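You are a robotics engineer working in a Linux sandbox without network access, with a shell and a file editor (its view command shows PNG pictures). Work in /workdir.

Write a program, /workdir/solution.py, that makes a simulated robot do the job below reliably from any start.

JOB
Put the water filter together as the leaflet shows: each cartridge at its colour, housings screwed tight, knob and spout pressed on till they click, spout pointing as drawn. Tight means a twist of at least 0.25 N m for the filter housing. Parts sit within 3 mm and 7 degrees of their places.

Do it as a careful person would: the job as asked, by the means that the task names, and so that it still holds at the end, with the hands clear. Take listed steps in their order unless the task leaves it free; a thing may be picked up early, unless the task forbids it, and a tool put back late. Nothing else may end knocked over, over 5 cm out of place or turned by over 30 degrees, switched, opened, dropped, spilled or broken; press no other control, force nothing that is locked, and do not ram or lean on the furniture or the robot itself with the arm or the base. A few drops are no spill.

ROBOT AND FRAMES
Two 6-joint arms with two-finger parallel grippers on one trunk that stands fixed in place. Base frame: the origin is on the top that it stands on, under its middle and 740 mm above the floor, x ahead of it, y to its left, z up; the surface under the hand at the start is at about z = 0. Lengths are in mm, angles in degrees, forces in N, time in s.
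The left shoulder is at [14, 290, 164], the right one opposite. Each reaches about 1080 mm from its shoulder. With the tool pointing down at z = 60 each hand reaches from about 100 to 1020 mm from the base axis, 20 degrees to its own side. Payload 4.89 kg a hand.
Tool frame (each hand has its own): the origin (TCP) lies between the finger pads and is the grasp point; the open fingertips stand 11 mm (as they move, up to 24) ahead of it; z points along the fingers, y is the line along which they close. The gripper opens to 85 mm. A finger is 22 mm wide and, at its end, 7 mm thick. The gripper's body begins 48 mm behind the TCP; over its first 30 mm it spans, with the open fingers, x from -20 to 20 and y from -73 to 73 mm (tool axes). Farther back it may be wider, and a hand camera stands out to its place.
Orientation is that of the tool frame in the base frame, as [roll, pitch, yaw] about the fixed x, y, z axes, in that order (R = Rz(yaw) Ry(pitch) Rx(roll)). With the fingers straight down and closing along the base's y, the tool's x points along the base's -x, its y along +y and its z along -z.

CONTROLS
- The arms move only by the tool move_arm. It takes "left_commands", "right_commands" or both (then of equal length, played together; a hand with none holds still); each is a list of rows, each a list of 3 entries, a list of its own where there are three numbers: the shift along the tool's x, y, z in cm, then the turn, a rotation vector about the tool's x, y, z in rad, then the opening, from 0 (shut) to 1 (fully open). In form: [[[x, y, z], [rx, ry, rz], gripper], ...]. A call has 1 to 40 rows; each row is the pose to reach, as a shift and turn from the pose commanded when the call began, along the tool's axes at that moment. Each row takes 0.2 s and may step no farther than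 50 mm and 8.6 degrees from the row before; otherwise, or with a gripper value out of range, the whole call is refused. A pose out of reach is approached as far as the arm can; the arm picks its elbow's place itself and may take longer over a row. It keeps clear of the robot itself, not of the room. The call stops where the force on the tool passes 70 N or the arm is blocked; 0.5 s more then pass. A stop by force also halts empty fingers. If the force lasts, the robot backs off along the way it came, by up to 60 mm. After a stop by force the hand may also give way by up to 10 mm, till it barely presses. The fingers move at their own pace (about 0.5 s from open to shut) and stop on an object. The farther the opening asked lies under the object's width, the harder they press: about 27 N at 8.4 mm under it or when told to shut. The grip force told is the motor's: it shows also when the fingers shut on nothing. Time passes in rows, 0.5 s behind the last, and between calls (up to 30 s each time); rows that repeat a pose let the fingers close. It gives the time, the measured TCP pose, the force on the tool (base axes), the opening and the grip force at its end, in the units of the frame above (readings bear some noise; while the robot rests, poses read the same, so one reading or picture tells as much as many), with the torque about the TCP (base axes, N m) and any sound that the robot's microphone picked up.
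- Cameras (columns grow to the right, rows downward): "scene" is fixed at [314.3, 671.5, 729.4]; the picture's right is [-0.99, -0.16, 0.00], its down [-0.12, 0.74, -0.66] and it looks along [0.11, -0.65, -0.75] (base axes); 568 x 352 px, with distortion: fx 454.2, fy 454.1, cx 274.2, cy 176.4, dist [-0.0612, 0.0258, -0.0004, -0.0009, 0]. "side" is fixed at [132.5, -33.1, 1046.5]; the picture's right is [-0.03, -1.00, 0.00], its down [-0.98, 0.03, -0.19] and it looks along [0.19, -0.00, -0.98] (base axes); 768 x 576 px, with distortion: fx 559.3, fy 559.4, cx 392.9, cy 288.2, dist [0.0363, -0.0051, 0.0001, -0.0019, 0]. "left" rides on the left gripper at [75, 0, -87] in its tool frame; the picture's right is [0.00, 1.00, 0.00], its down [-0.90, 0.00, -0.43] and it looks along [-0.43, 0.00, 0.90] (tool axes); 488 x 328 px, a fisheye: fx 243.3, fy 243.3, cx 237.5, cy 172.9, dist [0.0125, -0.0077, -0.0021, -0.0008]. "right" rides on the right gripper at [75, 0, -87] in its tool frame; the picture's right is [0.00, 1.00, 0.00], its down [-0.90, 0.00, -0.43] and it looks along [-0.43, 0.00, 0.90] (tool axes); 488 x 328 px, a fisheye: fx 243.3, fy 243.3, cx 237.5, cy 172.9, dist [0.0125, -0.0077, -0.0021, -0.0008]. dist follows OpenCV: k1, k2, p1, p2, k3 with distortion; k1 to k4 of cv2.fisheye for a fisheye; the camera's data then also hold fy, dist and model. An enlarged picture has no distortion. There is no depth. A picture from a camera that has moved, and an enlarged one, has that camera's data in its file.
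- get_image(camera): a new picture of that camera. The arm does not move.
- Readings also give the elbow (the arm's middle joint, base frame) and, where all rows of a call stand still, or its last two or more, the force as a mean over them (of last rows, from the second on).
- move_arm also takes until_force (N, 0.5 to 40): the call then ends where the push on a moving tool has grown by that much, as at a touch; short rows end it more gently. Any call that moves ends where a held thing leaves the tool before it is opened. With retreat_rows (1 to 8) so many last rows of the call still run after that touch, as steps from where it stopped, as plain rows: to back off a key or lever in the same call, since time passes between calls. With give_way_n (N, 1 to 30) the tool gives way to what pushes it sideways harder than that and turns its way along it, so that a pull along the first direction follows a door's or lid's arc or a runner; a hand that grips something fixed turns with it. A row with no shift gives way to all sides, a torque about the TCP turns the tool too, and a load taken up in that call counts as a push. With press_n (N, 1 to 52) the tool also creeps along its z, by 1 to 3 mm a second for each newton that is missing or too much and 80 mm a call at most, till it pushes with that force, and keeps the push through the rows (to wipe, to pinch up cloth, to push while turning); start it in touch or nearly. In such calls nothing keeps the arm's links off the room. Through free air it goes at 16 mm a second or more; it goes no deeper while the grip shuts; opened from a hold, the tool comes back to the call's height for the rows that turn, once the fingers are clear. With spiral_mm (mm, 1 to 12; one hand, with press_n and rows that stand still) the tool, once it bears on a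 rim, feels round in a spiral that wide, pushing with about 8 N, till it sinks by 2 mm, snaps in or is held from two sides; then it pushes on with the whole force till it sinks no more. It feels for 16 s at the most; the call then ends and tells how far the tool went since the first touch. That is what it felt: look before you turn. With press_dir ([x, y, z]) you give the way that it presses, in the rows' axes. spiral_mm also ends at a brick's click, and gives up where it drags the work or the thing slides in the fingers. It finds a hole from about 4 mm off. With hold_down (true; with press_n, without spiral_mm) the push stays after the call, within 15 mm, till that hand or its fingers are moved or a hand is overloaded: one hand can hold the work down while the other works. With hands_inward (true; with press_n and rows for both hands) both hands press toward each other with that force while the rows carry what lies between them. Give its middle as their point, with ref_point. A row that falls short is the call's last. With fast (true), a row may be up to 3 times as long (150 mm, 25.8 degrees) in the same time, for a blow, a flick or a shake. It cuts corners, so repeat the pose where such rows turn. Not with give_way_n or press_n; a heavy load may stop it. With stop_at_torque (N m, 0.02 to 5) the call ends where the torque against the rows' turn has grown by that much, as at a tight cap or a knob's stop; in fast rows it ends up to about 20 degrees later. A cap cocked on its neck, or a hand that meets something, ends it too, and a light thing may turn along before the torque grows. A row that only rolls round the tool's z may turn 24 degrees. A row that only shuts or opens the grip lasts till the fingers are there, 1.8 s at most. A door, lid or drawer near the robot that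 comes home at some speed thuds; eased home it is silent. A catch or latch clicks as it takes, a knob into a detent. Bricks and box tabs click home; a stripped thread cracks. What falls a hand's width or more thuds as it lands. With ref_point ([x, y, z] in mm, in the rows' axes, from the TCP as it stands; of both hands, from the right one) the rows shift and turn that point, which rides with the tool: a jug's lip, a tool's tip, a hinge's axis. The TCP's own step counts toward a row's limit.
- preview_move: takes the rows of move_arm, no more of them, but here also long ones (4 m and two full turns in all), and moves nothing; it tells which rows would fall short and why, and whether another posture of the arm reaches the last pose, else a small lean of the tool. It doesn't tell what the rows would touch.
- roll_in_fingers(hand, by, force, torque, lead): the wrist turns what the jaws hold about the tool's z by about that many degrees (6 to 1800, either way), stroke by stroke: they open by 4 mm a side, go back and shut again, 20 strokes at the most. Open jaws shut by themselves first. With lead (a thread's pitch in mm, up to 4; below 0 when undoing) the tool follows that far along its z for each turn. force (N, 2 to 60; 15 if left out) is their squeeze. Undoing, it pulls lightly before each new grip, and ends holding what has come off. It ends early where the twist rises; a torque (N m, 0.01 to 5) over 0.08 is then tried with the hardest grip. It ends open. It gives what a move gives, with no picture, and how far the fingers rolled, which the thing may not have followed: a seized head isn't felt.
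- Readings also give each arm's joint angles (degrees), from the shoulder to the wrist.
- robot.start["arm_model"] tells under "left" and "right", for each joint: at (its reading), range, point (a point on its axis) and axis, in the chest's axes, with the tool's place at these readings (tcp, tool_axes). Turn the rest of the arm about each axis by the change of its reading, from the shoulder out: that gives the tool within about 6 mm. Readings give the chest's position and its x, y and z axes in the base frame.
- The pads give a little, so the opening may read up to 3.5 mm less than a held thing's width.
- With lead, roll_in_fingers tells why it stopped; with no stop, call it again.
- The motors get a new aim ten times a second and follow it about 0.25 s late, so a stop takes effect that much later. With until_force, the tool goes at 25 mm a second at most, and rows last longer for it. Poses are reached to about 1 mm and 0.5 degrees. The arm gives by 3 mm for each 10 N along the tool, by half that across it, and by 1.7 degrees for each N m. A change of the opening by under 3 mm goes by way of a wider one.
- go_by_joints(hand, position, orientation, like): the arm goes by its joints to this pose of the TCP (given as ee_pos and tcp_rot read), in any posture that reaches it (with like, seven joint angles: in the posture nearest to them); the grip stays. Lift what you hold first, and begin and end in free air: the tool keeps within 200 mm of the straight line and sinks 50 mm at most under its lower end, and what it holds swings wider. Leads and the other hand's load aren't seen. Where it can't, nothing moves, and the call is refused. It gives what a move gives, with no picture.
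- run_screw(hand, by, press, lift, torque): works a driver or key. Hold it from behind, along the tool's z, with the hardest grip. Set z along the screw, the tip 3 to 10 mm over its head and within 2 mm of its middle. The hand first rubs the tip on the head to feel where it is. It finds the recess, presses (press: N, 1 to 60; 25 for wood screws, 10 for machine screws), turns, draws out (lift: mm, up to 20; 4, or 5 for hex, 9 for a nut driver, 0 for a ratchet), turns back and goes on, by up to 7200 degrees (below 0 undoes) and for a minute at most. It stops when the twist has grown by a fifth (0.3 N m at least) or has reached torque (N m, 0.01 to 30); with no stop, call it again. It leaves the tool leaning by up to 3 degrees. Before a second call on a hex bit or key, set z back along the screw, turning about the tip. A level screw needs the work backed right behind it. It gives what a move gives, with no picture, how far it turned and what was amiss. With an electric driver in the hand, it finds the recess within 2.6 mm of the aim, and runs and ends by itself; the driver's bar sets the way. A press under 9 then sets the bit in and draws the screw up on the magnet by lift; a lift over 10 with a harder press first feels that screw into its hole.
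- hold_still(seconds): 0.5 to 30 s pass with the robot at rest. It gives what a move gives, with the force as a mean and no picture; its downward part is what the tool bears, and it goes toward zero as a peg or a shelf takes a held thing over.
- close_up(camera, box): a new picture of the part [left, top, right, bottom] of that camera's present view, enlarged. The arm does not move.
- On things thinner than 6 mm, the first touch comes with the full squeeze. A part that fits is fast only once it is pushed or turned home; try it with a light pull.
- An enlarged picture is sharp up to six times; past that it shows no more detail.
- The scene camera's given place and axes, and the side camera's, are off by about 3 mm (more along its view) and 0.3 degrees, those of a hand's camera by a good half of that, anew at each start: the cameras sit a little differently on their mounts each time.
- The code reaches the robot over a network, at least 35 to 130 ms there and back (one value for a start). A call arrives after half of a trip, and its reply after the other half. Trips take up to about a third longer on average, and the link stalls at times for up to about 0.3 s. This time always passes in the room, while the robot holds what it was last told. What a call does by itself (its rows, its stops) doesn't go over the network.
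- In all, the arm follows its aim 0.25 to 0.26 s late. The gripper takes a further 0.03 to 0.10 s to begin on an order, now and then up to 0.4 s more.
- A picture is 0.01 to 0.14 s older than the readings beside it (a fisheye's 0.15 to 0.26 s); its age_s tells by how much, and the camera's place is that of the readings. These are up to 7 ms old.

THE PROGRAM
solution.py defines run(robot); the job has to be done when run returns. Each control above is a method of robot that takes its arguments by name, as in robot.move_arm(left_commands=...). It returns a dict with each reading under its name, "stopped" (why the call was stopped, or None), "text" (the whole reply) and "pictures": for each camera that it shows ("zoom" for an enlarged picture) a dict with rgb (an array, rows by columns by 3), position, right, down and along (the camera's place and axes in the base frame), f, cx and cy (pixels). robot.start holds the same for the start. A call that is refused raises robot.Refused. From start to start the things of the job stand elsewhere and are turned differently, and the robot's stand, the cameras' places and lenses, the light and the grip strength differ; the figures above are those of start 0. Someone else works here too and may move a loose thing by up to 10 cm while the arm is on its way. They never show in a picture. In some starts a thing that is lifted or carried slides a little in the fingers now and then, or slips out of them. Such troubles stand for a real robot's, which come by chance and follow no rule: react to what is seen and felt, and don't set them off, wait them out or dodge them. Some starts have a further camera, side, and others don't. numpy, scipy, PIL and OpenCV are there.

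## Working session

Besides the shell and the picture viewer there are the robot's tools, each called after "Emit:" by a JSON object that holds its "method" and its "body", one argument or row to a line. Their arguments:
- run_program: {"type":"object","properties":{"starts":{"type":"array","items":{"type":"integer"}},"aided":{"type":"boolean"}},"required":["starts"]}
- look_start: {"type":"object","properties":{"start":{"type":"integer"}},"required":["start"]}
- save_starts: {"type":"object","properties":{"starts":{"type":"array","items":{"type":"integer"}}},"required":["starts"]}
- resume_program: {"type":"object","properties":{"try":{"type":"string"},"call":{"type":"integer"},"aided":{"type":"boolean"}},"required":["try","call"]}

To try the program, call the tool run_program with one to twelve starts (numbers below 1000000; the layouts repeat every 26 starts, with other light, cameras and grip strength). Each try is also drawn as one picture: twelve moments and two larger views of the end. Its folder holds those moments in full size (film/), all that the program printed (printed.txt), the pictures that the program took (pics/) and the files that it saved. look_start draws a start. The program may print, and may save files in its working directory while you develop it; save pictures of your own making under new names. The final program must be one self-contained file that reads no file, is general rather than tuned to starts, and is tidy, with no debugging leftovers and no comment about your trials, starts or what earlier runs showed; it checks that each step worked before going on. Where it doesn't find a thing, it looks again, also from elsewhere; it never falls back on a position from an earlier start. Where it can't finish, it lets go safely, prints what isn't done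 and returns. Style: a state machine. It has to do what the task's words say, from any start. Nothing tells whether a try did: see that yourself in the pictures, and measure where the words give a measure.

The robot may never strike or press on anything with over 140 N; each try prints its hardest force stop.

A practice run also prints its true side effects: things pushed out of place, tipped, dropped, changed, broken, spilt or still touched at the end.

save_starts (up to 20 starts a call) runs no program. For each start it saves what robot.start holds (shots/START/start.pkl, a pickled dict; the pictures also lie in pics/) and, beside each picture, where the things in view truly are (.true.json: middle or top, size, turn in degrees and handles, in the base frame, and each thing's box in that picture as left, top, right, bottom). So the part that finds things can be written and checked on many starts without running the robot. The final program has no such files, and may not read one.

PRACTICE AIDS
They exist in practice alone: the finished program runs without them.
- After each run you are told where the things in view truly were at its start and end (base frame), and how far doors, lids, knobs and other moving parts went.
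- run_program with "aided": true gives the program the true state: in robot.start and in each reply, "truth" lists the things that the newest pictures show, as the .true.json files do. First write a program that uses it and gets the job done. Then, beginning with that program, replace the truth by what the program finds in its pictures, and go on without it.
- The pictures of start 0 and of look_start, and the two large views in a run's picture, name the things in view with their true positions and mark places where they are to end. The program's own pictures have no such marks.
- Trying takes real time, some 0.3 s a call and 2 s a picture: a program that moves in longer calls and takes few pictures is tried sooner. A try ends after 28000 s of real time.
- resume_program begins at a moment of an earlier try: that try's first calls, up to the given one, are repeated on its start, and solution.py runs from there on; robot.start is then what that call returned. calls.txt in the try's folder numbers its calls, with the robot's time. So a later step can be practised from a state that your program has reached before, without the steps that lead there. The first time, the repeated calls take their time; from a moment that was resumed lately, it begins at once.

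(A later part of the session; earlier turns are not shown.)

```bash
cd /workdir; cat src/a_head.py src/b_kin.py src/c_parts.py
```

```text
"""Assemble the water filter: seals, cartridges, housings, knob and spout, in the leaflet's order.

Everything is located with the hand cameras, by fitting the outlines of the known parts to the
pictures. A small planner chooses the arm and the grasp, and a state machine takes one part at a
time from finding it to checking its seat. Lengths are in mm, angles in degrees.
"""
import re
from contextlib import suppress
from dataclasses import dataclass
from enum import Enum, auto
from functools import cached_property
from itertools import islice, permutations, product, takewhile

import cv2
import numpy as np
from scipy.ndimage import gaussian_filter1d
from scipy.spatial.transform import Rotation

# ---------------------------------------------------------------------------------------------
# Geometry
# ---------------------------------------------------------------------------------------------

X, Y, UP = np.eye(3)
TOOL_DOWN = np.diag([-1.0, 1.0, -1.0])


def vec(*values):
    return np.array(values, float)


def norm(v):
    return np.sqrt(np.einsum("...i,...i", v, v))


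def unit(v):
    return v / np.maximum(norm(v), 1e-9)[..., None]


def turn(axis, degrees):
    return Rotation.from_rotvec(np.radians(degrees) * axis).as_matrix()


def turn_vector(matrix):
    return Rotation.from_matrix(matrix).as_rotvec()


def turn_angle(matrix):
    return np.degrees(norm(turn_vector(matrix)))


def turn_onto(a, b):
    """The smallest rotation that takes direction a to direction b."""
    axis = np.cross(a, b)
    angle = np.degrees(np.arctan2(norm(axis), a @ b))
    return turn(unit(axis) if norm(axis) > 1e-9 else X, angle)


def heading(v):
    return np.degrees(np.arctan2(v[1], v[0]))


def circle(radius, z, count=48):
    a = np.linspace(0, 2 * np.pi, count, endpoint=False)
    return np.stack([radius * np.cos(a), radius * np.sin(a), np.full(count, z)], axis=1)


def corners(xs, ys, zs):
    return np.array(list(product(xs, ys, zs)), float)


class Pose:
    """A frame: its origin p and its axes, the columns of R."""

    def __init__(self, p=(0, 0, 0), R=np.eye(3)):
        self.p, self.R = np.array(p, float), R

    def __matmul__(self, other):
        return Pose(self(other.p), self.R @ other.R)

    def __call__(self, points):
        return np.asarray(points) @ self.R.T + self.p

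    def inverse(self):
        return Pose(-self.R.T @ self.p, self.R.T)

    def shifted(self, shift):
        return Pose(self.p + shift, self.R)

    def raised(self, height):
        return self.shifted(height * UP)

    @property
    def axis(self):
        return self.R[:, 2]

    @property
    def tilt(self):
        return np.degrees(np.arccos(np.clip(self.R[2, 2], -1, 1)))


def between(a, b, share):
    return Pose(a.p + share * (b.p - a.p), a.R @ Rotation.from_rotvec(share * turn_vector(a.R.T @ b.R)).as_matrix())


def is_close(a, b):
    return norm(a.p - b.p) < 15 and turn_angle(a.R.T @ b.R) < 10


def nudge(values):
    """The pose for a shift and a rotation vector in degrees."""
    return Pose(values[:3], Rotation.from_rotvec(np.radians(values[3:])).as_matrix())


def upright(point, yaw=0):
    return Pose(point, turn(UP, yaw))


def tool_pose(point, yaw, lean=0):
    """The tool pointing down, leaning about its closing line and then turned about the vertical."""
    return Pose(point, turn(UP, yaw) @ turn(Y, -lean) @ TOOL_DOWN)


class Solid:
    """A box (three half sizes) or a cylinder (radius and half length) about a pose.

    Its hull, the points that make up its outline, may be given where it has rounded edges.
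    """

    def __init__(self, pose, half, colour=None, hull=None):
        self.pose, self.half, self.colour = pose, vec(*half), colour
        if hull is None and len(half) == 2:
            hull = np.r_[circle(half[0], -half[1]), circle(half[0], half[1])]
        self.hull = pose(corners(*np.outer(half, (-1, 1))) if hull is None else hull)

    def distance(self, points):
        d = np.abs(self.pose.inverse()(points))
        if len(self.half) == 2:
            d = np.stack([np.hypot(d[..., 0], d[..., 1]), d[..., 2]], axis=-1)
        d = d - self.half
        return norm(np.maximum(d, 0)) + np.minimum(d.max(axis=-1), 0)

    def hides(self, eye, points, margin):
        """Which points lie behind the solid, grown by a margin, as seen from the eye."""
        local, half = self.pose.inverse(), self.half + margin
        start = local(eye)
        way = local(points) - start + 1e-9
        flat = slice(0, 3) if len(half) == 3 else slice(-1, None)
        ends = np.stack([(sign * half[flat] - start[flat]) / way[:, flat] for sign in (-1, 1)])
        enter, leave = ends.min(axis=0).max(axis=1), ends.max(axis=0).min(axis=1)
        if len(half) == 2:
            square = (way[:, :2] ** 2).sum(axis=1)
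            nearest = -(way[:, :2] @ start[:2]) / square
            inside = nearest ** 2 - (start[:2] @ start[:2] - half[0] ** 2) / square
            chord = np.sign(inside) * np.sqrt(np.abs(inside))
            enter, leave = np.maximum(enter, nearest - chord), np.minimum(leave, nearest + chord)
        return (enter < leave) & (leave > 0) & (enter < 1)


def rod(a, b, radius, colour=None):
    a, b = vec(*a), vec(*b)
    return Solid(Pose((a + b) / 2, turn_onto(UP, unit(b - a))), (radius, norm(b - a) / 2), colour)


def post(bottom, top, radius, colour=None, at=(0, 0), taper=(0, 0)):
    """An upright cylinder, whose top tapers over a height and by a width."""
    half = (top - bottom) / 2
    hull = np.r_[circle(radius, -half), circle(radius, half - taper[0]), circle(radius - taper[1], half)]
    return Solid(Pose((*at, bottom + half)), (radius, half), colour, hull)


def slab(length, width, height, colour=None, rounding=0):
    """A box on the table, with rounded edges."""
    half = vec(length, width, height) / 2
    ball = np.concatenate([circle(np.cos(a), np.sin(a), 16) for a in np.radians(np.arange(-75, 76, 15))])
    hull = np.sign(ball + 1e-6) * (half - rounding) + rounding * ball
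    hull = np.r_[hull, np.sign(ball - 1e-6) * (half - rounding) + rounding * ball]
    return Solid(Pose((0, 0, half[2])), half, colour, hull)


# ---------------------------------------------------------------------------------------------
# The robot's shape
# ---------------------------------------------------------------------------------------------

SHOULDER_Z, UPPER_ARM, FOREARM, WRIST_SIDE, WRIST_LINK, TOOL_LENGTH = 164, 425, 392, 134, 100, 242
JOINT_LOW = vec(-168, -93, 8, -64, 22, -171)
JOINT_HIGH = vec(168, 110, 162, 271, 158, 171)
FULL_GAP = 85
CAMERA = Pose((75, 0, -87), turn(Y, -25.55) @ turn(UP, 90))
MAST = [post(0, 46, 50), Solid(Pose((-28, 0, 96)), (102, 28, 15)), rod((-7, 0, 50), (-195, 0, 930), 22)]
MAST_SPHERES = np.r_[[(0, 0, 20, 54)], np.linspace((-110, 0, 96, 32), (54, 0, 96, 32), 8),
                     np.linspace((-7, 0, 50, 23), (-195, 0, 930, 23), 50)]
ARM_FEET = [post(0, 100, 80, at=(60, y)) for y in (420, -420)]


def fingertip(gap):
    """How far the fingertips stand ahead of the TCP."""
    return np.sqrt(57.2 ** 2 - (gap / 2 - 5) ** 2) - 32.6


def hand_spheres(gap):
    """The gripper and its camera as rows of x, y, z and radius, in the tool frame."""
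    half, tip = gap / 2, fingertip(gap)
    finger = [(x, half + 3.5, tip - 3.5, 3.5) for x in (-8, 0, 8)]
    finger += [(x, half + 5, tip - 12, 5.5) for x in (-6, 6)]
    finger += [(x, half + 7, tip - back, 7.5) for x in (-4.5, 4.5) for back in (22, 33)]
    finger += [(x, half + out, tip - 50, 12) for x in (-6, 6) for out in (8, 22)]
    finger += [(x, 39 + half / 2, tip - 68, 15) for x in (-5, 5)]
    finger += [(x, 22 + half / 2, tip - 66, 15) for x in (-7, 7)]
    finger += [(x, 54 + half / 8, tip - 88, 16) for x in (-5, 5)]
    finger += [(0, 12, -70, 23), (0, 32, -72, 23), (0, 28, -92, 23)]
    body = [(0, 0, z, 41) for z in (-125, -155, -185)]
    body += [(-42, 0, -100, 23), (55, 0, -112, 14), (82, 0, -97, 24)]
    return np.array(finger + [(x, -y, z, r) for x, y, z, r in finger] + body)


def hand_bottom(tool, gap):
    """The height of the hand's lowest point."""
    hand = hand_spheres(gap)
    return (tool(hand[:, :3])[:, 2] - hand[:, 3]).min()


class Kinematics:
    """One arm's joints and links. The left arm is the mirror image of the right one."""

    def __init__(self, side, base):
        self.mirror = vec(1, 1 if side == "right" else -1, 1)
        self.base = vec(base[0], base[1], 0)

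    def joints(self, pose):
        """The elbow-up joint angles for a tool pose, or None where it is out of reach."""
        R = pose.R * np.outer(self.mirror, self.mirror)
        wrist = self.mirror * (pose.p - self.base) - TOOL_LENGTH * R[:, 2]
        radius = np.hypot(wrist[0], wrist[1])
        if radius <= WRIST_SIDE:
            return None
        pan = np.arctan2(wrist[1], wrist[0]) - np.arcsin(WRIST_SIDE / radius)
        out, side = vec(np.cos(pan), np.sin(pan), 0), vec(-np.sin(pan), np.cos(pan), 0)
        link = unit(np.cross(R[:, 2], side))
        ahead, above = (wrist - WRIST_LINK * link) @ out, wrist[2] - WRIST_LINK * link[2] - SHOULDER_Z
        cosine = (ahead ** 2 + above ** 2 - UPPER_ARM ** 2 - FOREARM ** 2) / (2 * UPPER_ARM * FOREARM)
        if abs(cosine) > 1:
            return None
        elbow = np.arccos(cosine)
        lift = np.arctan2(ahead, above) - np.arctan2(FOREARM * np.sin(elbow), UPPER_ARM + FOREARM * cosine)
        roll = np.arctan2(R[:, 2] @ np.cross(R[:, 0], link), -link @ R[:, 0])
        return np.degrees([pan, lift, elbow, lift + elbow + np.arctan2(link[2], link @ out),
                           np.arccos(R[:, 2] @ side), roll])

    def reach(self, pose):
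        """Like joints, but also None where a joint would be near its end."""
        q = self.joints(pose)
        return q if q is not None and np.all((q > JOINT_LOW) & (q < JOINT_HIGH)) else None

    def chain(self, qs):
        """For rows of joint angles: the axes and joints of the arm, and the tool's place and axes."""
        pan, lift, elbow, pitch, swing, roll = np.radians(np.atleast_2d(qs)).T[:, :, None]
        out, side = np.cos(pan) * X + np.sin(pan) * Y, np.cos(pan) * Y - np.sin(pan) * X
        bend, slope = lift + elbow, pitch - lift - elbow
        joint2 = SHOULDER_Z * UP + 0 * out
        joint3 = joint2 + UPPER_ARM * (np.sin(lift) * out + np.cos(lift) * UP)
        joint4 = joint3 + FOREARM * (np.sin(bend) * out + np.cos(bend) * UP)
        link = np.cos(slope) * out + np.sin(slope) * UP
        z = np.cos(swing) * side + np.sin(swing) * np.cross(side, link)
        x = -np.cos(roll) * link - np.sin(roll) * np.cross(z, link)
        m = self.mirror
        side, link, x, z = m * side, m * link, m * x, m * z
        joints = [self.base + m * joint for joint in (joint2, joint3, joint4)]
        tcp = joints[2] + WRIST_SIDE * side + WRIST_LINK * link + TOOL_LENGTH * z
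        return side, link, joints, tcp, np.stack([x, np.cross(z, x), z], axis=-1)

    def poses(self, qs):
        return [Pose(p, R) for p, R in zip(*self.chain(qs)[3:])]

    def spheres(self, qs, hand):
        """Centres and radii of spheres that fill the arm's groups of links, for rows of joint angles."""
        side, link, (shoulder, elbow, wrist), tcp, R = self.chain(qs)
        corner = wrist + WRIST_SIDE * side

        def row(a, b, radius, count):
            return [(a + (b - a) * t, radius) for t in np.linspace(0, 1, count)]

        def group(items):
            return np.stack([c for c, _ in items], axis=1), np.array([r for _, r in items], float)

        return {
            "shoulder": group([(shoulder - 160 * UP, 80)] + row(shoulder - 110 * UP, shoulder + 10 * UP, 66, 4)
                              + row(shoulder + 50 * side, shoulder + 158 * side, 60, 4)),
            "upper arm": group(row(shoulder + 138 * side, elbow + 138 * side, 52, 11)
                               + row(elbow + 27 * side, elbow + 147 * side, 58, 4)),
            "forearm": group(row(elbow + 7 * side, wrist + 7 * side, 42, 11)
                             + row(wrist - 13 * side, wrist + 70 * side, 42, 3)),
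            "wrist": group(row(corner - 10 * link, corner + 60 * link, 42, 3)
                           + row(tcp - 262 * R[..., 2], tcp - 215 * R[..., 2], 42, 2)),
            "link ends": group([(shoulder + 138 * side, 88), (wrist + 7 * side, 86), (wrist + 70 * side, 60),
                                (corner, 60), (corner + WRIST_LINK * link, 55)]),
            "hand": (tcp[:, None] + np.einsum("nij,kj->nki", R, hand[:, :3]), hand[:, 3]),
        }


def joined(groups, without):
    """All groups of spheres but one, as one group."""
    centres, radii = zip(*(group for name, group in groups.items() if name != without))
    return np.concatenate(centres, axis=1), np.concatenate(radii)


def sphere_gap(a, b):
    """The least distance between two groups of spheres, for each row of joint angles."""
    (ca, ra), (cb, rb) = a, b
    squares = (ca ** 2).sum(-1)[:, :, None] + (cb ** 2).sum(-1)[:, None] - 2 * ca @ cb.transpose(0, 2, 1)
    return (np.sqrt(np.maximum(squares, 0)) - ra[:, None] - rb).min(axis=(1, 2))


# ---------------------------------------------------------------------------------------------
# The things on the table. Each has its origin in the middle of its foot, with z up.
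# ---------------------------------------------------------------------------------------------

@dataclass(eq=False)
class Kind:
    name: str
    solids: list
    hole: Solid = None  # through which the table shows
    width: float = 0    # between the pads
    pinch: tuple = ()   # the point at which it is held
    depth: float = 0    # how far the fingertips reach past that point
    seat: float = 0     # height of its foot when it is home
    entry: float = 0    # height of the rim that its foot has to pass on the way there
    push: float = 0     # the force that takes it there, in N
    tilts: tuple = (0, 90)  # at which it can rest by itself
    leans: tuple = ()       # at which it may rest against something

    @property
    def colour(self):
        return self.solids[0].colour

    @property
    def least_score(self):
        """How well a part has to match a picture; thin ones stand out less."""
        return 0.15 if self.colour == "red" else 0.33

    @property
    def mark(self):
        """Its biggest coloured piece, by which it is searched for."""
        return max((solid for solid in self.solids if solid.colour), key=lambda solid: solid.half[0] * solid.half.prod())

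    @cached_property
    def box(self):
        points = np.concatenate([solid.hull for solid in self.solids])
        return Solid(Pose((points.min(axis=0) + points.max(axis=0)) / 2), np.ptp(points, axis=0) / 2)

    @cached_property
    def height(self):
        return self.box.hull[:, 2].max()

    @property
    def reversal(self):
        """The turn that swaps its ends."""
        return Pose(self.height * UP, turn(X, 180))

    def resting(self, axes):
        """Its pose on the table with these axes, and with its middle over the origin."""
        return Pose((*(-self.height / 2 * axes[:2, 2]), -(self.skin @ axes[2]).min()), axes)

    @cached_property
    def spine(self):
        """Points along the axes of its chrome pieces, with the directions and the radii there."""
        rows = [(*solid.pose(z * UP), *solid.pose.axis, solid.half[0])
                for solid in self.solids if solid.colour == "chrome"
                for z in np.linspace(-1, 1, 2 * round(solid.half[1] * solid.half[0] ** 0.5 / 6.5) + 1)[1::2] * solid.half[1]]
        return np.hsplit(np.array(rows), (3, 6))

    @cached_property
    def skin(self):
        """Points on the surface and along the axes of a thing made of cylinders."""
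        return np.concatenate([solid.pose(np.r_[circle(solid.half[0], z, 8 if solid.half[0] > 7 else 0), [z * UP]])
                               for solid in self.solids
                               for z in np.linspace(-solid.half[1], solid.half[1], 2 + int(solid.half[1] / 12))])


def gooseneck():
    bend = np.radians(np.linspace(0, 180, 9))
    line = [(0, 0, 60)] + [(30.3 * (1 - np.cos(a)), 0, 126 + 30.3 * np.sin(a)) for a in bend] + [(60.6, 0, 109)]
    return [rod(a, b, 4.7, "chrome") for a, b in zip(line, line[1:])]


# On the base, x runs from the inlet to the tap and y to the rear.
NECKS = [(-120, 0), (-35, 0), (50, 0)]
STEM, SOCKET = (138, -28), (138, 24)
LABELS = [Solid(Pose((x, -52, 16.5)), (35, 0.5, 8.5)) for x, _ in NECKS]
BASE = Kind("base", [slab(339.5, 105, 31.5, "white", 6), *LABELS,
                     *(post(31, 47, 23, at=neck) for neck in NECKS),
                     *(post(47, 63, 6.4, "grey", neck, taper=(3.5, 2)) for neck in NECKS),
                     post(35, 47.5, 4.4, "yellow", STEM, taper=(1.5, 1.5)), post(31, 35, 11.5, at=STEM),
                     post(31, 59, 11.5, at=SOCKET), rod((-140, 52, 16), (-140, 69, 16), 7)])
LEAFLET = Kind("leaflet", [Solid(Pose((0, 0, 0), turn(X, 59)) @ Pose((0, 157, -75)), (211, 157, 79))])
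BOARD = Kind("seal board", [slab(230, 70, 12, "brown"), slab(220, 36, 18)])
HOLDER = Kind("spout holder", [slab(80, 80, 12, "brown"), post(12, 46, 15, "brown")])
SPOUT_IN_HOLDER = 20

# The arms keep out of where the cameras have not searched: at first the whole rear of the table,
# then all that lies far to the sides of the base or behind its leaflet.
UNSEEN = Kind("rear of the table", [Solid(Pose((600, 0, 0)), (300, 800, 275))])
SURROUNDINGS = Kind("surroundings", [Solid(Pose((-850, 200, 0)), (300, 330, 140)),
                                     Solid(Pose((850, 200, 0)), (300, 330, 140)),
                                     Solid(Pose((0, 655, 0)), (1200, 300, 1200))])

SEAL = Kind("seal", [post(0.6, 4.8, 27.7, "red", taper=(2, 2))], hole=post(1.9, 2.1, 23.5),
            width=56, pinch=(0, 0, 3), depth=6.5, seat=31.5, entry=47, push=3, tilts=(0,), leans=(10, 20))
CARTRIDGES = [Kind(f"{colour} cartridge", [post(0, 90, 17.55, colour, taper=(0.7, 1))],
                   width=36, pinch=(0, 0, 74), depth=14, seat=47, entry=63, push=6, leans=(15, 30, 55, 70, 80))
              for colour in ("yellow", "black", "green")]
HOUSING = Kind("housing", [post(0, 12, 28, "blue"), post(12, 89, 25), post(89, 117, 27.2, "blue", taper=(7.5, 4.4))],
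               hole=post(11.9, 12.1, 24), width=55, pinch=(0, 0, 102), depth=15, seat=34.6, entry=47, push=8,
               tilts=(0, 90, 180), leans=(15, 30, 65, 78, 102, 115, 150))
KNOB = Kind("knob", [post(0, 24, 12.65, "black", taper=(4.8, 2.7))],
            width=26, pinch=(0, 0, 15), depth=9, seat=35, entry=48, push=15)
SPOUT = Kind("spout", [post(27, 54, 10.4, "chrome"),
                       Solid(Pose((0, 0, 13.5)), (5.6, 13.5), "chrome",
                             np.r_[circle(4.1, -13.5), circle(5.6, -11.5), circle(5.6, 13.5)]),
                       Solid(Pose((0, 0, 57)), (5, 3), "crease", np.r_[circle(10.4, -3), circle(5, 3)]), *gooseneck()],
             width=10, pinch=(3, 0, 128), depth=24, seat=33, entry=59, push=15, tilts=(90,))
ANY_SPOUT = Kind("spout that points any way", [post(0, 162, 11), post(105, 162, 66)])
SPOUT_SUPPORT, FALLEN_SUPPORT = 0.39, 0.48      # a poorer fit is a mistake
TUBE_PINCHES, TUBE_DEPTH = [(0, 0, 80), (0, 0, 100), (0, 0, 66)], 6     # for a spout that has fallen


@dataclass(eq=False)
class Thing:
    kind: Kind
    pose: Pose
    is_doubtful: bool = False   # it may have fallen, and has not had a close look since
    close_looks: tuple = ()     # the enlarged pictures that showed how it rests
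    bumps: int = 0              # how often the fingers met something on their way to it

    @property
    def middle(self):
        return self.pose(self.kind.height / 2 * UP)

    @property
    def skin(self):
        return self.pose(self.kind.skin)

    @property
    def is_lying(self):
        return 45 < self.pose.tilt <= 135

    @property
    def is_standing(self):
        return self.pose.tilt <= 45

    @property
    def reversed_pose(self):
        """Its pose if its ends were the other way round."""
        return self.pose @ self.kind.reversal

    def distance(self, points):
        """How far points are from the thing; for those that are far off, how far at least."""
        local = self.pose.inverse()(points)
        distances = self.kind.box.distance(local)
        near = distances < 110
        if near.any():
            distances[near] = np.min([solid.distance(local[near]) for solid in self.kind.solids], axis=0)
        return distances

    def hides(self, eye, points, margin):
        local = self.pose.inverse()
        return np.any([solid.hides(local(eye), local(points), margin) for solid in self.kind.solids], axis=0)
```

```bash
cd /workdir; cat src/d_vision.py
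```

```text
# ---------------------------------------------------------------------------------------------
# Seeing
# ---------------------------------------------------------------------------------------------

TABLE_AREA = vec(-100, -560), vec(760, 680)
FISHEYE_CIRCLE = 268


def ramp(values, low, high):
    return np.clip((values - low) / (high - low), 0, 1)


def sample(image, pixels):
    pixels = np.asarray(pixels, np.float32)
    return cv2.remap(image, pixels[..., 0], pixels[..., 1], cv2.INTER_LINEAR, borderMode=cv2.BORDER_REPLICATE)


def paint(mask, polygon, value=1):
    cv2.fillPoly(mask, [np.round(np.clip(polygon, -5000, 5000) * 16).astype(np.int32)], value, shift=4)


def tool_of(picture):
    """Where the tool was when its camera took a picture."""
    axes = Rotation.from_matrix(np.transpose([picture[name] for name in ("right", "down", "along")]))
    return Pose(picture["position"], axes.as_matrix()) @ CAMERA.inverse()


class View:
    """A hand camera's picture, with the place from which it was taken."""

    def __init__(self, picture, tool, mount, robot_spheres, cast=None):
        self.tool, self.mount = tool, mount
        self.rgb = picture["rgb"].astype(np.float32)
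        self.size = vec(*self.rgb.shape[1::-1])
        self.focal, self.centre = picture["f"], vec(picture["cx"], picture["cy"]) - 0.5
        self.is_fisheye = picture.get("model") == "fisheye"
        self.angles = np.linspace(0, 1.5, 1500)
        powers = self.angles[:, None] ** vec(1, 3, 5, 7, 9)
        self.radii = powers @ vec(1, *picture["dist"]) if self.is_fisheye else np.tan(self.angles)
        self.radii = np.maximum.accumulate(self.radii)
        self.blind = self.robot_mask(robot_spheres)
        self.light = np.log(cv2.GaussianBlur(self.rgb, (0, 0), 0.6) + 4)
        self.cast = self.table_colour() if cast is None else cast
        self.shades = {}

    @property
    def pose(self):
        return self.tool @ self.mount

    def pixels(self, points):
        """Where points given in the camera's frame appear."""
        aside = np.maximum(np.hypot(points[..., 0], points[..., 1]), 1e-9)
        radius = np.interp(np.arctan2(aside, points[..., 2]), self.angles, self.radii)
        return self.centre + self.focal * (radius / aside)[..., None] * points[..., :2]

    def project(self, points):
        return self.pixels(self.pose.inverse()(points))

    def onto(self, pixels, height):
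        """The points at this height that the pixels show."""
        flat = (pixels - self.centre) / self.focal
        angle = np.interp(norm(flat), self.radii, self.angles)[..., None]
        ray = np.concatenate([np.sin(angle) * unit(flat), np.cos(angle)], axis=-1) @ self.pose.R.T
        return self.pose.p + ray * ((height - self.pose.p[2]) / np.minimum(ray[..., 2:], -0.01))

    def scale(self, point):
        """Pixels per mm at a point."""
        return self.focal / norm(point - self.pose.p)

    def shows(self, pixels):
        within = np.clip(pixels, 2, self.size - 3)
        column, row = np.moveaxis(within.round().astype(int), -1, 0)
        return np.all(within == pixels, axis=-1) & (self.blind[row, column] == 0)

    def robot_mask(self, spheres):
        """Where the robot, or the lens's rim, covers the table."""
        mask = np.zeros(self.rgb.shape[:2], np.uint8)
        if self.is_fisheye:
            mask = cv2.circle(mask + 1, tuple(self.centre.round().astype(int)), FISHEYE_CIRCLE, 0, -1)
        for centre, radius in zip(self.pose.inverse()(spheres[:, :3]), spheres[:, 3]):
            distance = norm(centre)
            if centre[2] > 0.3 * distance and distance > 1.6 * radius:
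                rim = circle(radius, np.sqrt(distance ** 2 - radius ** 2), 20)
                paint(mask, self.pixels(rim @ turn_onto(UP, centre / distance).T))
        return mask

    def table_colour(self):
        """The table's red and blue against its green, which tells the colour of the light."""
        pixels = self.project(corners(np.linspace(130, 480, 30), np.linspace(-330, 480, 40), [0]))
        light = sample(self.light, pixels[None, self.shows(pixels)])[0]
        return np.median(light[:, ::2] - light[:, 1:2], axis=0)

    def shade(self, colour):
        """How much each pixel looks like this colour: 0 for not at all, 1 for clearly."""
        if colour not in self.shades:
            self.shades[colour] = self.new_shade(colour).astype(np.float32)
        return self.shades[colour]

    def new_shade(self, colour):
        bright = self.light.mean(axis=2)
        usual = np.median(bright[self.blind == 0])
        red, blue = np.moveaxis(self.light[..., ::2] - self.light[..., 1:2] - self.cast, 2, 0)
        if colour == "black":
            span = int(min(self.focal * 80 / self.pose.p[2], 300))
            seen = np.where(self.blind, usual, bright)
            around = cv2.morphologyEx(seen, cv2.MORPH_CLOSE, np.ones((span, span), np.uint8))
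            darkness = np.maximum(around - bright - 0.1, 0) / 0.8   # it goes on past 1, to stand out in a shadow
            return darkness * ramp(np.hypot(red - 0.09, blue + 0.06), 0.32, 0.16)
        if colour == "red":
            return ramp(np.expm1(red) * np.exp(self.light[..., 1] - usual), 0.15, 0.55) * ramp(red + blue, -0.1, 0.1)
        if colour == "brown":
            return ramp(red, 0.14, 0.32) * ramp(-blue - red, 0.2, 0.05)
        if colour == "yellow":
            return ramp(-blue - np.abs(red), 0.05, 0.3)
        if colour == "green":
            return ramp(np.minimum(-red, -blue), 0.1, 0.3)
        if colour == "blue":
            return ramp(blue - red, 0.1, 0.45) * ramp(blue, 0, 0.1)
        return 2 * bright + 3 * (red - blue) if colour == "white" else -2 * bright

    def outline(self, solid, placed, spacing=4):
        """Points along the outline of a solid, whose frame is `placed` in the camera's frame."""
        facing = Pose(R=turn_onto(UP, unit(placed(solid.pose.p)))).inverse()
        points = facing(placed(solid.hull))
        flat = points[:, :2] / np.maximum(points[:, 2:], 1)
        order = cv2.convexHull(flat.astype(np.float32), returnPoints=False).ravel()
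        loop = solid.hull[np.r_[order, order[0]]]
        way = np.r_[0, np.cumsum(norm(np.diff(self.pixels(placed(loop)), axis=0)) + 1e-6)]
        stops = np.linspace(0, way[-1], int(np.clip(way[-1] / spacing, 16, 240)), endpoint=False)
        points, onward = (np.stack([np.interp(stops + step, way, column, period=way[-1]) for column in loop.T], 1)
                          for step in (0, 0.5))
        along = unit(self.pixels(placed(onward)) - self.pixels(placed(points)))
        return points, along[:, ::-1] * (1, -1)

    def silhouette(self, solid, pose):
        placed = self.pose.inverse() @ pose
        return self.pixels(placed(self.outline(solid, placed, 3)[0]))

    def edges(self, pixels, normals, colour, reach):
        """Along each normal: how far out the part's edge lies, and how clear it is (0 to 1)."""
        blur = 0.9 if self.is_fisheye else 1.5
        steps = np.arange(-np.ceil(reach + 3 * blur), np.ceil(reach + 3 * blur) + 0.1, 0.5)
        lines = pixels[:, None] + steps[:, None] * normals[:, None]
        contrast = norm(gaussian_filter1d(sample(self.rgb, lines), 1.6 * blur, axis=1, order=1)) * 5 * blur
        if colour in ("chrome", "crease"):
            fall = contrast / 70
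        else:
            fall = -gaussian_filter1d(sample(self.shade(colour), lines), 2 * blur, axis=1, order=1) * 6 * blur
        liking = np.tanh(fall) * np.exp(-0.5 * (steps / reach) ** 2) * (np.abs(steps) <= reach) * self.shows(lines)
        rows, rough = np.arange(len(pixels)), liking.argmax(axis=1)
        close = np.abs(steps - steps[rough, None]) <= 1.2 * blur
        best = np.clip((contrast * close).argmax(axis=1), 1, len(steps) - 2)
        before, peak, after = (contrast[rows, best + i] for i in (-1, 0, 1))
        vertex = np.clip((after - before) / np.maximum(2 * (2 * peak - before - after), 1e-6), -1, 1)
        return steps[best] + 0.5 * vertex, ramp(fall[rows, rough], 0.08, 0.45) * (liking[rows, rough] > 0)


@dataclass
class Fit:
    pose: Pose
    mount_error: Pose = Pose()
    support: float = 0      # the share of the outline that lies on edges, in the direction where it is least
    evidence: float = 0     # how many points of the outline lie on edges, less a part of those that don't


def visible_outline(view, kind, placed, others, spacing):
    """The coloured outline of a thing, without what the robot or other things hide."""
    eye, in_room = placed.inverse().p, view.pose @ placed
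    for solid in kind.solids:
        if solid.colour is None:
            continue
        points, normals = view.outline(solid, placed, spacing)
        pixels = view.pixels(placed(points))
        free = view.shows(pixels) & view.shows(pixels + 2 * normals)
        nearer = points + 3 * unit(eye - points)
        for piece in kind.solids:
            if piece is not solid:
                free &= ~piece.hides(eye, points - 8 * unit(eye - points) if piece.colour == solid.colour else nearer, 0)
        for thing in others:
            free &= ~thing.hides(view.pose.p, in_room(points + 9 * unit(eye - points)), 2)
        if free.any():
            yield solid.colour, points[free], pixels[free], normals[free]


def fit(views, thing, spread, reach, others=(), held=False, mount_spread=(0,) * 6):
    """Move a thing, and if asked the camera's mount, until its outline lies on the pictures' edges.

    `spread` tells how far it may shift and turn: about its middle along the base's axes or, when
    it is held, about the TCP along the tool's. The first search for edges goes `reach` mm wide.
    """
    pivot = Pose() if held else Pose(thing.middle)
    scale = vec(*spread, *mount_spread)
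    active = np.eye(12)[scale > 0] * scale

    def poses(x):
        values = x @ active
        return pivot @ nudge(values[:6]) @ pivot.inverse() @ thing.pose, nudge(values[6:])

    def placed(view, pose, mount_error):
        return ((view.mount if held else view.pose) @ mount_error).inverse() @ pose

    def find_marks(x, reach):
        for view in views:
            here = placed(view, *poses(x))
            density = view.focal / norm(here(thing.kind.height / 2 * UP))
            for colour, points, pixels, normals in visible_outline(view, thing.kind, here, others,
                                                                   3 if view.is_fisheye else 6):
                offsets, clarity = view.edges(pixels, normals, colour, max(reach * density, 2))
                yield view, points, pixels + offsets[:, None] * normals, normals, clarity, max(0.6, 0.2 * density)

    def misses(x):
        now = poses(x)
        return np.concatenate([((view.pixels(placed(view, *now)(points)) - found) * normals).sum(axis=1) / noise
                               for view, points, found, normals, _, noise in marks])

    x = np.zeros(len(active))
    for width in (reach, reach / 2, reach / 4, 0.8):
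        marks = list(find_marks(x, width))
        if not marks:
            return Fit(thing.pose)
        clarity = np.concatenate([mark[4] for mark in marks])
        slopes = np.stack([misses(x + 0.01 * e) - misses(x - 0.01 * e) for e in np.eye(len(x))], axis=1) / 0.02
        for slack in (2 + width, 1.5 + width / 2, 1.5 + width / 4, 1.5):
            miss = misses(x)
            weight = 0.25 * clarity / (1 + (miss / slack) ** 2) ** 2
            information = slopes.T @ (slopes * weight[:, None]) + np.eye(len(x))
            x = x - np.linalg.solve(information, slopes.T @ (weight * miss) + x)
    borne = (np.abs(misses(x)) < 2) * clarity
    facing = np.concatenate([mark[3] for mark in marks]) @ circle(1, 0, 12)[:6, :2].T
    weights = facing ** 4 + 0.03
    return Fit(*poses(x), np.min(borne @ weights / (weights.sum(axis=0) + 1)), np.sum(borne - 0.25))


def best_fit(views, kind, guesses, spread, reach, others=(), held=False):
    """Fit from several first guesses. The first is the likeliest, and stands unless another is clearly better."""
    def refined(pose):
        return fit(views, Thing(kind, pose), spread, reach, others, held)

    likeliest = refined(guesses[0])
    if likeliest.support > (0.68 if kind.colour == "chrome" else 0.85):
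        return likeliest
    best = max(map(refined, guesses[1:]), key=lambda found: found.evidence, default=likeliest)
    if best.evidence < 1.1 * max(likeliest.evidence, 0) + 2:
        return likeliest
    return max((best, refined(best.pose)), key=lambda found: found.evidence)


def fit_held(view, load):
    """How a part sits in the fingers, where it may have slid or swung."""
    kind, step = load.kind, min(np.degrees(7 / norm(load.pose.p)), 8)
    slides = [-slide * view.tool.R[2] for slide in (0, 6, 12, 19, 27)]
    swings = sorted(np.r_[-np.arange(step, 18, step), np.arange(0, 18, step)], key=abs)
    sways, sway_spread = ((0, -4, 4), 2) if kind is SPOUT else ((0,), 0.5)
    guesses = [Pose(slide, turn(X, sway) @ turn(Y, swing)) @ load.pose
               for slide, swing, sway in product(slides, swings, sways)]
    return best_fit([view], kind, guesses, (2, 0.5, 2, sway_spread, 2, 0), 3 if kind is SPOUT else 5, held=True)


def has_hole(view, end, radius):
    """Whether a sharp edge runs round the middle of a part's end, as the rim of a hole does and a shadow does not."""
    spokes = np.stack([circle(share * radius, 0, 36) for share in np.linspace(0.15, 0.75, 41)], axis=1)
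    light = gaussian_filter1d(sample(view.light.mean(axis=2), view.project(end(spokes))), 1, axis=0, mode="wrap")
    sharp, soft = (gaussian_filter1d(light, blur, axis=1, mode="nearest") for blur in (1.5, 4))
    return np.median(np.abs(sharp - soft)[:, 8:32].max(axis=1)) > 0.011


def find_plate(view, colour, length, width, height, yaws, sides=(1, 1, 1, 1), others=()):
    """The level rectangle at this height whose edges stand out best, and their share that shows.

    `sides` weighs its front, rear, left and right edge.
    """
    cell, size, best = 3, 440, (-1, None)
    middle = np.r_[np.mean(TABLE_AREA, axis=0), height]
    steps = cell * (np.arange(size) - size / 2)
    grid = middle + np.stack(np.meshgrid(steps, steps, [0]), axis=-1)[:, :, 0]
    pixels = view.project(grid)
    free = view.shows(pixels) & np.all((grid[..., :2] > TABLE_AREA[0]) & (grid[..., :2] < TABLE_AREA[1]), axis=-1)
    for thing in others:
        free &= thing.distance(grid) > 12
    plan = cv2.GaussianBlur(sample(view.shade(colour), pixels), (0, 0), 0.8)
    rises = np.stack([cv2.Sobel(plan, cv2.CV_32F, *order) / 2 * free for order in ((1, 0), (0, 1))], axis=-1)
    half_length, half_width = round(length / 2 / cell), round(width / 2 / cell)
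    for yaw in yaws:
        spin = cv2.getRotationMatrix2D((size / 2, size / 2), float(yaw), 1)
        turned = cv2.warpAffine(rises, spin, (size, size)) @ turn(UP, yaw)[:2, :2].astype(np.float32)
        ends, flanks = np.moveaxis(turned / (norm(turned)[..., None] + 0.15), 2, 0)
        ends, flanks = (cv2.boxFilter(image ** 3, -1, box, normalize=False, borderType=cv2.BORDER_CONSTANT)
                        for image, box in ((ends, (1, 2 * half_width + 1)), (flanks, (2 * half_length + 1, 1))))
        score = (sides[0] * np.roll(flanks, half_width, 0) - sides[1] * np.roll(flanks, -half_width, 0)
                 + sides[2] * np.roll(ends, half_length, 1) - sides[3] * np.roll(ends, -half_length, 1))
        score /= 2 * np.dot(sides, (half_length, half_length, half_width, half_width))
        row, column = np.unravel_index(score.argmax(), score.shape)
        if score[row, column] > best[0]:
            place = upright(middle * (1, 1, 0), yaw)((steps[column], steps[row], 0))
            best = score[row, column], upright(place, yaw)
    return best


def postures(kind, tilts, step=15):
    """The poses in which a part rests on the table at these tilts, with its middle over the origin."""
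    for tilt in tilts:
        rolls = (90, -90) if kind is SPOUT else (0,)
        yaws = range(0, 180 if kind in CARTRIDGES and tilt == 90 else 360, step) if tilt % 180 else (0,)
        yield from (kind.resting(turn(UP, yaw) @ turn(Y, tilt) @ turn(UP, roll)) for roll, yaw in product(rolls, yaws))


def grain(image):
    """The edges of a picture as vectors of twice their angle, so that it does not matter which side is darker."""
    across, down = (cv2.Sobel(np.atleast_3d(image), cv2.CV_32F, *order).reshape(*image.shape[:2], -1) / 8
                    for order in ((1, 0), (0, 1)))
    doubled = np.stack([across ** 2 - down ** 2, 2 * across * down], axis=-1).mean(axis=2)
    return doubled / (norm(doubled)[..., None] + 0.02 ** 2)


def find_lying(view, kind, around, reach, others=()):
    """Poses in which a part may lie within reach of a point, going by its outline from above; the best first."""
    cell, half = 1.5, kind.height / 2 + 20
    steps = np.arange(-reach - half, reach + half, cell)
    pixels = view.project(corners(around[0] + steps, around[1] + steps, [kind.width / 2]))
    pixels = pixels.reshape(len(steps), -1, 2).swapaxes(0, 1)
    plan = sample(cv2.GaussianBlur(view.light, (0, 0), view.scale(around) * cell / 3), pixels)
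    edges = grain(plan) * (view.shows(pixels) * sample(uncovered(view, kind, others), pixels))[..., None]
    edges, found = cv2.GaussianBlur(edges, (0, 0), 1), []
    for posture in postures(kind, [90], step=4):
        shape = np.zeros((int(2 * half / cell),) * 2, np.float32)
        for solid in kind.solids:
            paint(shape, cv2.convexHull(np.float32(posture(solid.hull)[:, :2] + half) / cell))
        stencil = grain(cv2.GaussianBlur(shape, (0, 0), 0.8) / 4)
        _, score, _, (column, row) = cv2.minMaxLoc(cv2.matchTemplate(edges, stencil, cv2.TM_CCORR))
        place = around[:2] + steps[[column, row]] + half
        found.append((score / norm(stencil).sum(), posture.shifted((*place, 0))))
    return [pose for _, pose in sorted(found, key=lambda item: -item[0])]


def flank_scores(views, fields, places, axes):
    """For rows of the spout's places and axes: how well both flanks of its tube lie on edges, from 0 to 1."""
    points, ways, radii = SPOUT.spine
    total = seen = 0
    for view, field in zip(views, fields):
        centres = view.pose.inverse()(places[:, None] + points @ axes.swapaxes(1, 2))
        aside = radii * unit(np.cross(ways @ axes.swapaxes(1, 2) @ view.pose.R, centres))
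        flanks = [view.pixels(centres + sign * aside) for sign in (1, -1)]
        x, y = np.moveaxis(unit(flanks[0] - flanks[1]), -1, 0)
        a, b = ((sample(field, flank) * np.stack([x * x - y * y, 2 * x * y], axis=-1)).sum(axis=-1) for flank in flanks)
        shown = view.shows(flanks[0]) & view.shows(flanks[1])
        total, seen = total + (shown * (a + b + 2 * np.minimum(a, b)) / 4).sum(axis=1), seen + shown.mean(axis=1)
    return total / len(points) / np.maximum(seen, 0.85 * len(views))


def fit_spout(views, guesses, others):
    """Fit the standing or lying spout, whose reflections mislead a plain fit unless it starts very near.

    So it is first searched for by ever smaller random changes to the best poses so far.
    """
    random, middle = np.random.default_rng(0), SPOUT.spine[0].mean(axis=0)
    places, axes = np.array([pose.p for pose in guesses]), np.array([pose.R for pose in guesses])
    is_lying, scales = guesses[0].tilt > 45, [float(view.scale(guesses[0](middle))) for view in views]
    grains = [grain(scale * cv2.GaussianBlur(view.light, (0, 0), 0.35 * scale)) * (view.blind == 0)[..., None]
              for view, scale in zip(views, scales)]
    for spread in (8, 6, 5, 4, 3, 2, 1.5, 1):
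        picks = random.integers(len(places), size=1500)
        shift, tip, roll = random.normal(size=(3, len(picks), 3)) * spread * random.random((len(picks), 1)) ** 0.5
        twist = (0.8 if is_lying else 0.05) * tip + 2.5 * roll[:, :1] * axes[picks, :, 2]
        turned = Rotation.from_rotvec(np.radians(twist)).as_matrix() @ axes[picks]
        moved = places[picks] + ((axes[picks] - turned) @ middle + shift if is_lying else 0.08 * shift)
        places, axes = np.r_[places, moved], np.r_[axes, turned]
        if is_lying:
            lowest = (places[:, 2:] + axes[:, 2] @ SPOUT.skin.T).min(axis=1)
            places[:, 2] += np.clip(lowest, 0, SEAL.seat) - lowest
        fields = [cv2.GaussianBlur(image, (0, 0), (0.45 + spread / 5) * scale) for image, scale in zip(grains, scales)]
        scores = flank_scores(views, fields, places, axes) - is_lying * (np.abs(axes[:, 2, 1]) < 0.7)
        best = np.argsort(-scores)[:60]
        places, axes = places[best], axes[best]
    spread = (2, 2, 2, 2, 2, 4) if is_lying else (1.5, 1.5, 1, 0.4, 0.4, 3)
    found = fit(views, Thing(SPOUT, Pose(places[0], axes[0])), spread, 2.5, others)
    return Fit(found.pose, support=np.sqrt(found.support * max(scores.max(), 0)))


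def fit_standing_spout(view, feet, others):
    """The best fit of a spout that stands at one of these points, whichever way it points."""
    return fit_spout([view], [upright(foot, yaw) for foot, yaw in product(feet, range(0, 360, 10))], others)


def fit_fallen_spout(views, around, reach, others):
    """The best fit of a spout that lies within reach of a point, flat or with one end on something."""
    guesses, fits = find_lying(views[-1], SPOUT, around, reach, others), []
    while guesses and len(fits) < 5:
        alike = [guess for guess in guesses if norm(guess.p - guesses[0].p) < 30]
        guesses = [guess for guess in guesses if guess not in alike]
        fits.append(fit_spout(views, alike[:8], others))
        if not is_possible(views[-1], Thing(SPOUT, fits[-1].pose), others):
            fits[-1].support *= 0.75
    return max(fits, key=lambda found: found.support)


def match(view, thing, free, reach):
    """Slide a part to where its colour fills its silhouette and stops there; also tell how well.

    Only the pixels that are `free` count.
    """
    kind = thing.kind
    shapes = [view.silhouette(solid, thing.pose) for solid in kind.solids]
    density = view.scale(thing.middle)
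    band, slide = int(np.clip(4 * density, 2, 6)), int(reach * density)
    low = np.floor(np.concatenate(shapes).min(axis=0)).astype(int) - band - 1
    high = np.ceil(np.concatenate(shapes).max(axis=0)).astype(int) + band + 2
    regions = np.zeros((len(shapes), *(high - low)[::-1]), np.uint8)
    for region, shape in zip(regions, shapes):
        paint(region, shape - low)
    if kind.hole:
        paint(regions[0], view.silhouette(kind.hole, thing.pose) - low, 0)
    whole = regions.max(axis=0)
    weighed = [(0.25, regions[0]), (0.75, regions[2])] if kind is HOUSING else [(1, whole)]
    around = cv2.dilate(whole, cv2.getStructuringElement(cv2.MORPH_ELLIPSE, (2 * band + 1,) * 2))
    weighed.append((-1, around > np.max([region for _, region in weighed], axis=0)))
    crop = np.float32([[1, 0, slide - low[0]], [0, 1, slide - low[1]]]), tuple(high - low + 2 * slide)
    shade, free = (cv2.warpAffine(image, *crop) for image in (view.shade(kind.colour) * free, free))

    def mean(region):
        total, count = (cv2.matchTemplate(image, np.float32(region), cv2.TM_CCORR) for image in (shade, free))
        return total / np.maximum(count, 0.6 * region.sum() + 1)

    score = sum(weight * mean(region) for weight, region in weighed)
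    shift = vec(*np.unravel_index(score.argmax(), score.shape))[::-1] - slide
    moved = view.onto(view.project(thing.middle) + shift, thing.middle[2]) - thing.middle
    return float(score.max()), Thing(kind, thing.pose.shifted(moved))


def uncovered(view, kind, others):
    """The pixels where a part of this kind could show and not be confused with another thing."""
    covered = cv2.dilate(view.blind, np.ones((11, 11) if kind.colour == "black" else (1, 1), np.uint8))
    for thing in others:
        if thing.kind.colour == "white":
            solids = thing.kind.solids[1:]
        else:
            is_dark = thing.kind in (BOARD, HOLDER) and kind.colour == "black"
            solids = thing.kind.solids if is_dark or thing.kind.width else []
        for solid in solids:
            paint(covered, view.silhouette(solid, thing.pose))
    return np.float32(covered == 0)


def is_possible(view, part, others):
    """Whether a part could be at this place and be seen there."""
    middle = part.middle
    if np.any(middle[:2] < TABLE_AREA[0]) or np.any(middle[:2] > TABLE_AREA[1]):
        return False
    if any(solid.distance(part.skin).min() < -6 for solid in MAST + ARM_FEET):
        return False
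    return not any(thing.distance(part.skin).min() < -6 or norm(thing.middle - middle) < thing.kind.width / 2
                   or thing.kind is LEAFLET and thing.hides(view.pose.p, middle[None], 0)[0] for thing in others)


def resting_height(kind, point, others):
    """The height at which a part rests at a point: on a neck, the base, the board or the table."""
    for thing in others:
        local = thing.pose.inverse()(point) * (1, 1, 0)
        is_over = thing.kind.solids[0].distance(local) < 3
        if is_over and thing.kind is BOARD:
            return BOARD.height
        if is_over and thing.kind.name == BASE.name:
            return kind.seat if norm(local[:2] - NECKS).min() < 25 else SEAL.seat
    return 0


def find_parts(view, kind, others, tilts):
    """The places where a picture seems to show a loose part of this kind, at one of these tilts."""
    free = uncovered(view, kind, others)
    mark, size = kind.mark.pose.p, 2 * kind.mark.half[0] * view.focal / max(view.pose.p[2], 100)
    blurred = cv2.GaussianBlur(view.shade(kind.colour) * free, (0, 0), size / (10 if kind is SEAL else 4))
    peaks = np.argwhere((blurred == cv2.dilate(blurred, np.ones((int(size / 2) | 1,) * 2))) & (blurred > 0.08))
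    peaks = peaks[np.argsort(-blurred[tuple(peaks.T)]), ::-1]
    points = view.onto(peaks, next(postures(kind, tilts))(mark)[2])
    wanted = np.all((points[:, :2] > TABLE_AREA[0]) & (points[:, :2] < TABLE_AREA[1]), axis=1)
    for thing in others:
        if thing.kind in (LEAFLET, SURROUNDINGS):
            wanted &= ~thing.hides(view.pose.p, points, -10)
    found = []
    for peak in peaks[wanted][:20]:
        floor = resting_height(kind, view.onto(peak, 25), others) * UP
        guesses = []
        for posture in postures(kind, tilts):
            pose = posture.shifted(floor)
            pose = pose.shifted(view.onto(peak, pose(mark)[2]) - pose(mark))
            guesses.append(match(view, Thing(kind, pose), free, 0.7 * kind.width))
            if guesses[0][0] < 0.08:
                break
        for _, guess in {guesses[0], max(guesses, key=lambda guess: guess[0])}:
            found.append(match(view, guess, free, 8))
    return [part for score, part in found if score > kind.least_score and is_possible(view, part, others)]
```

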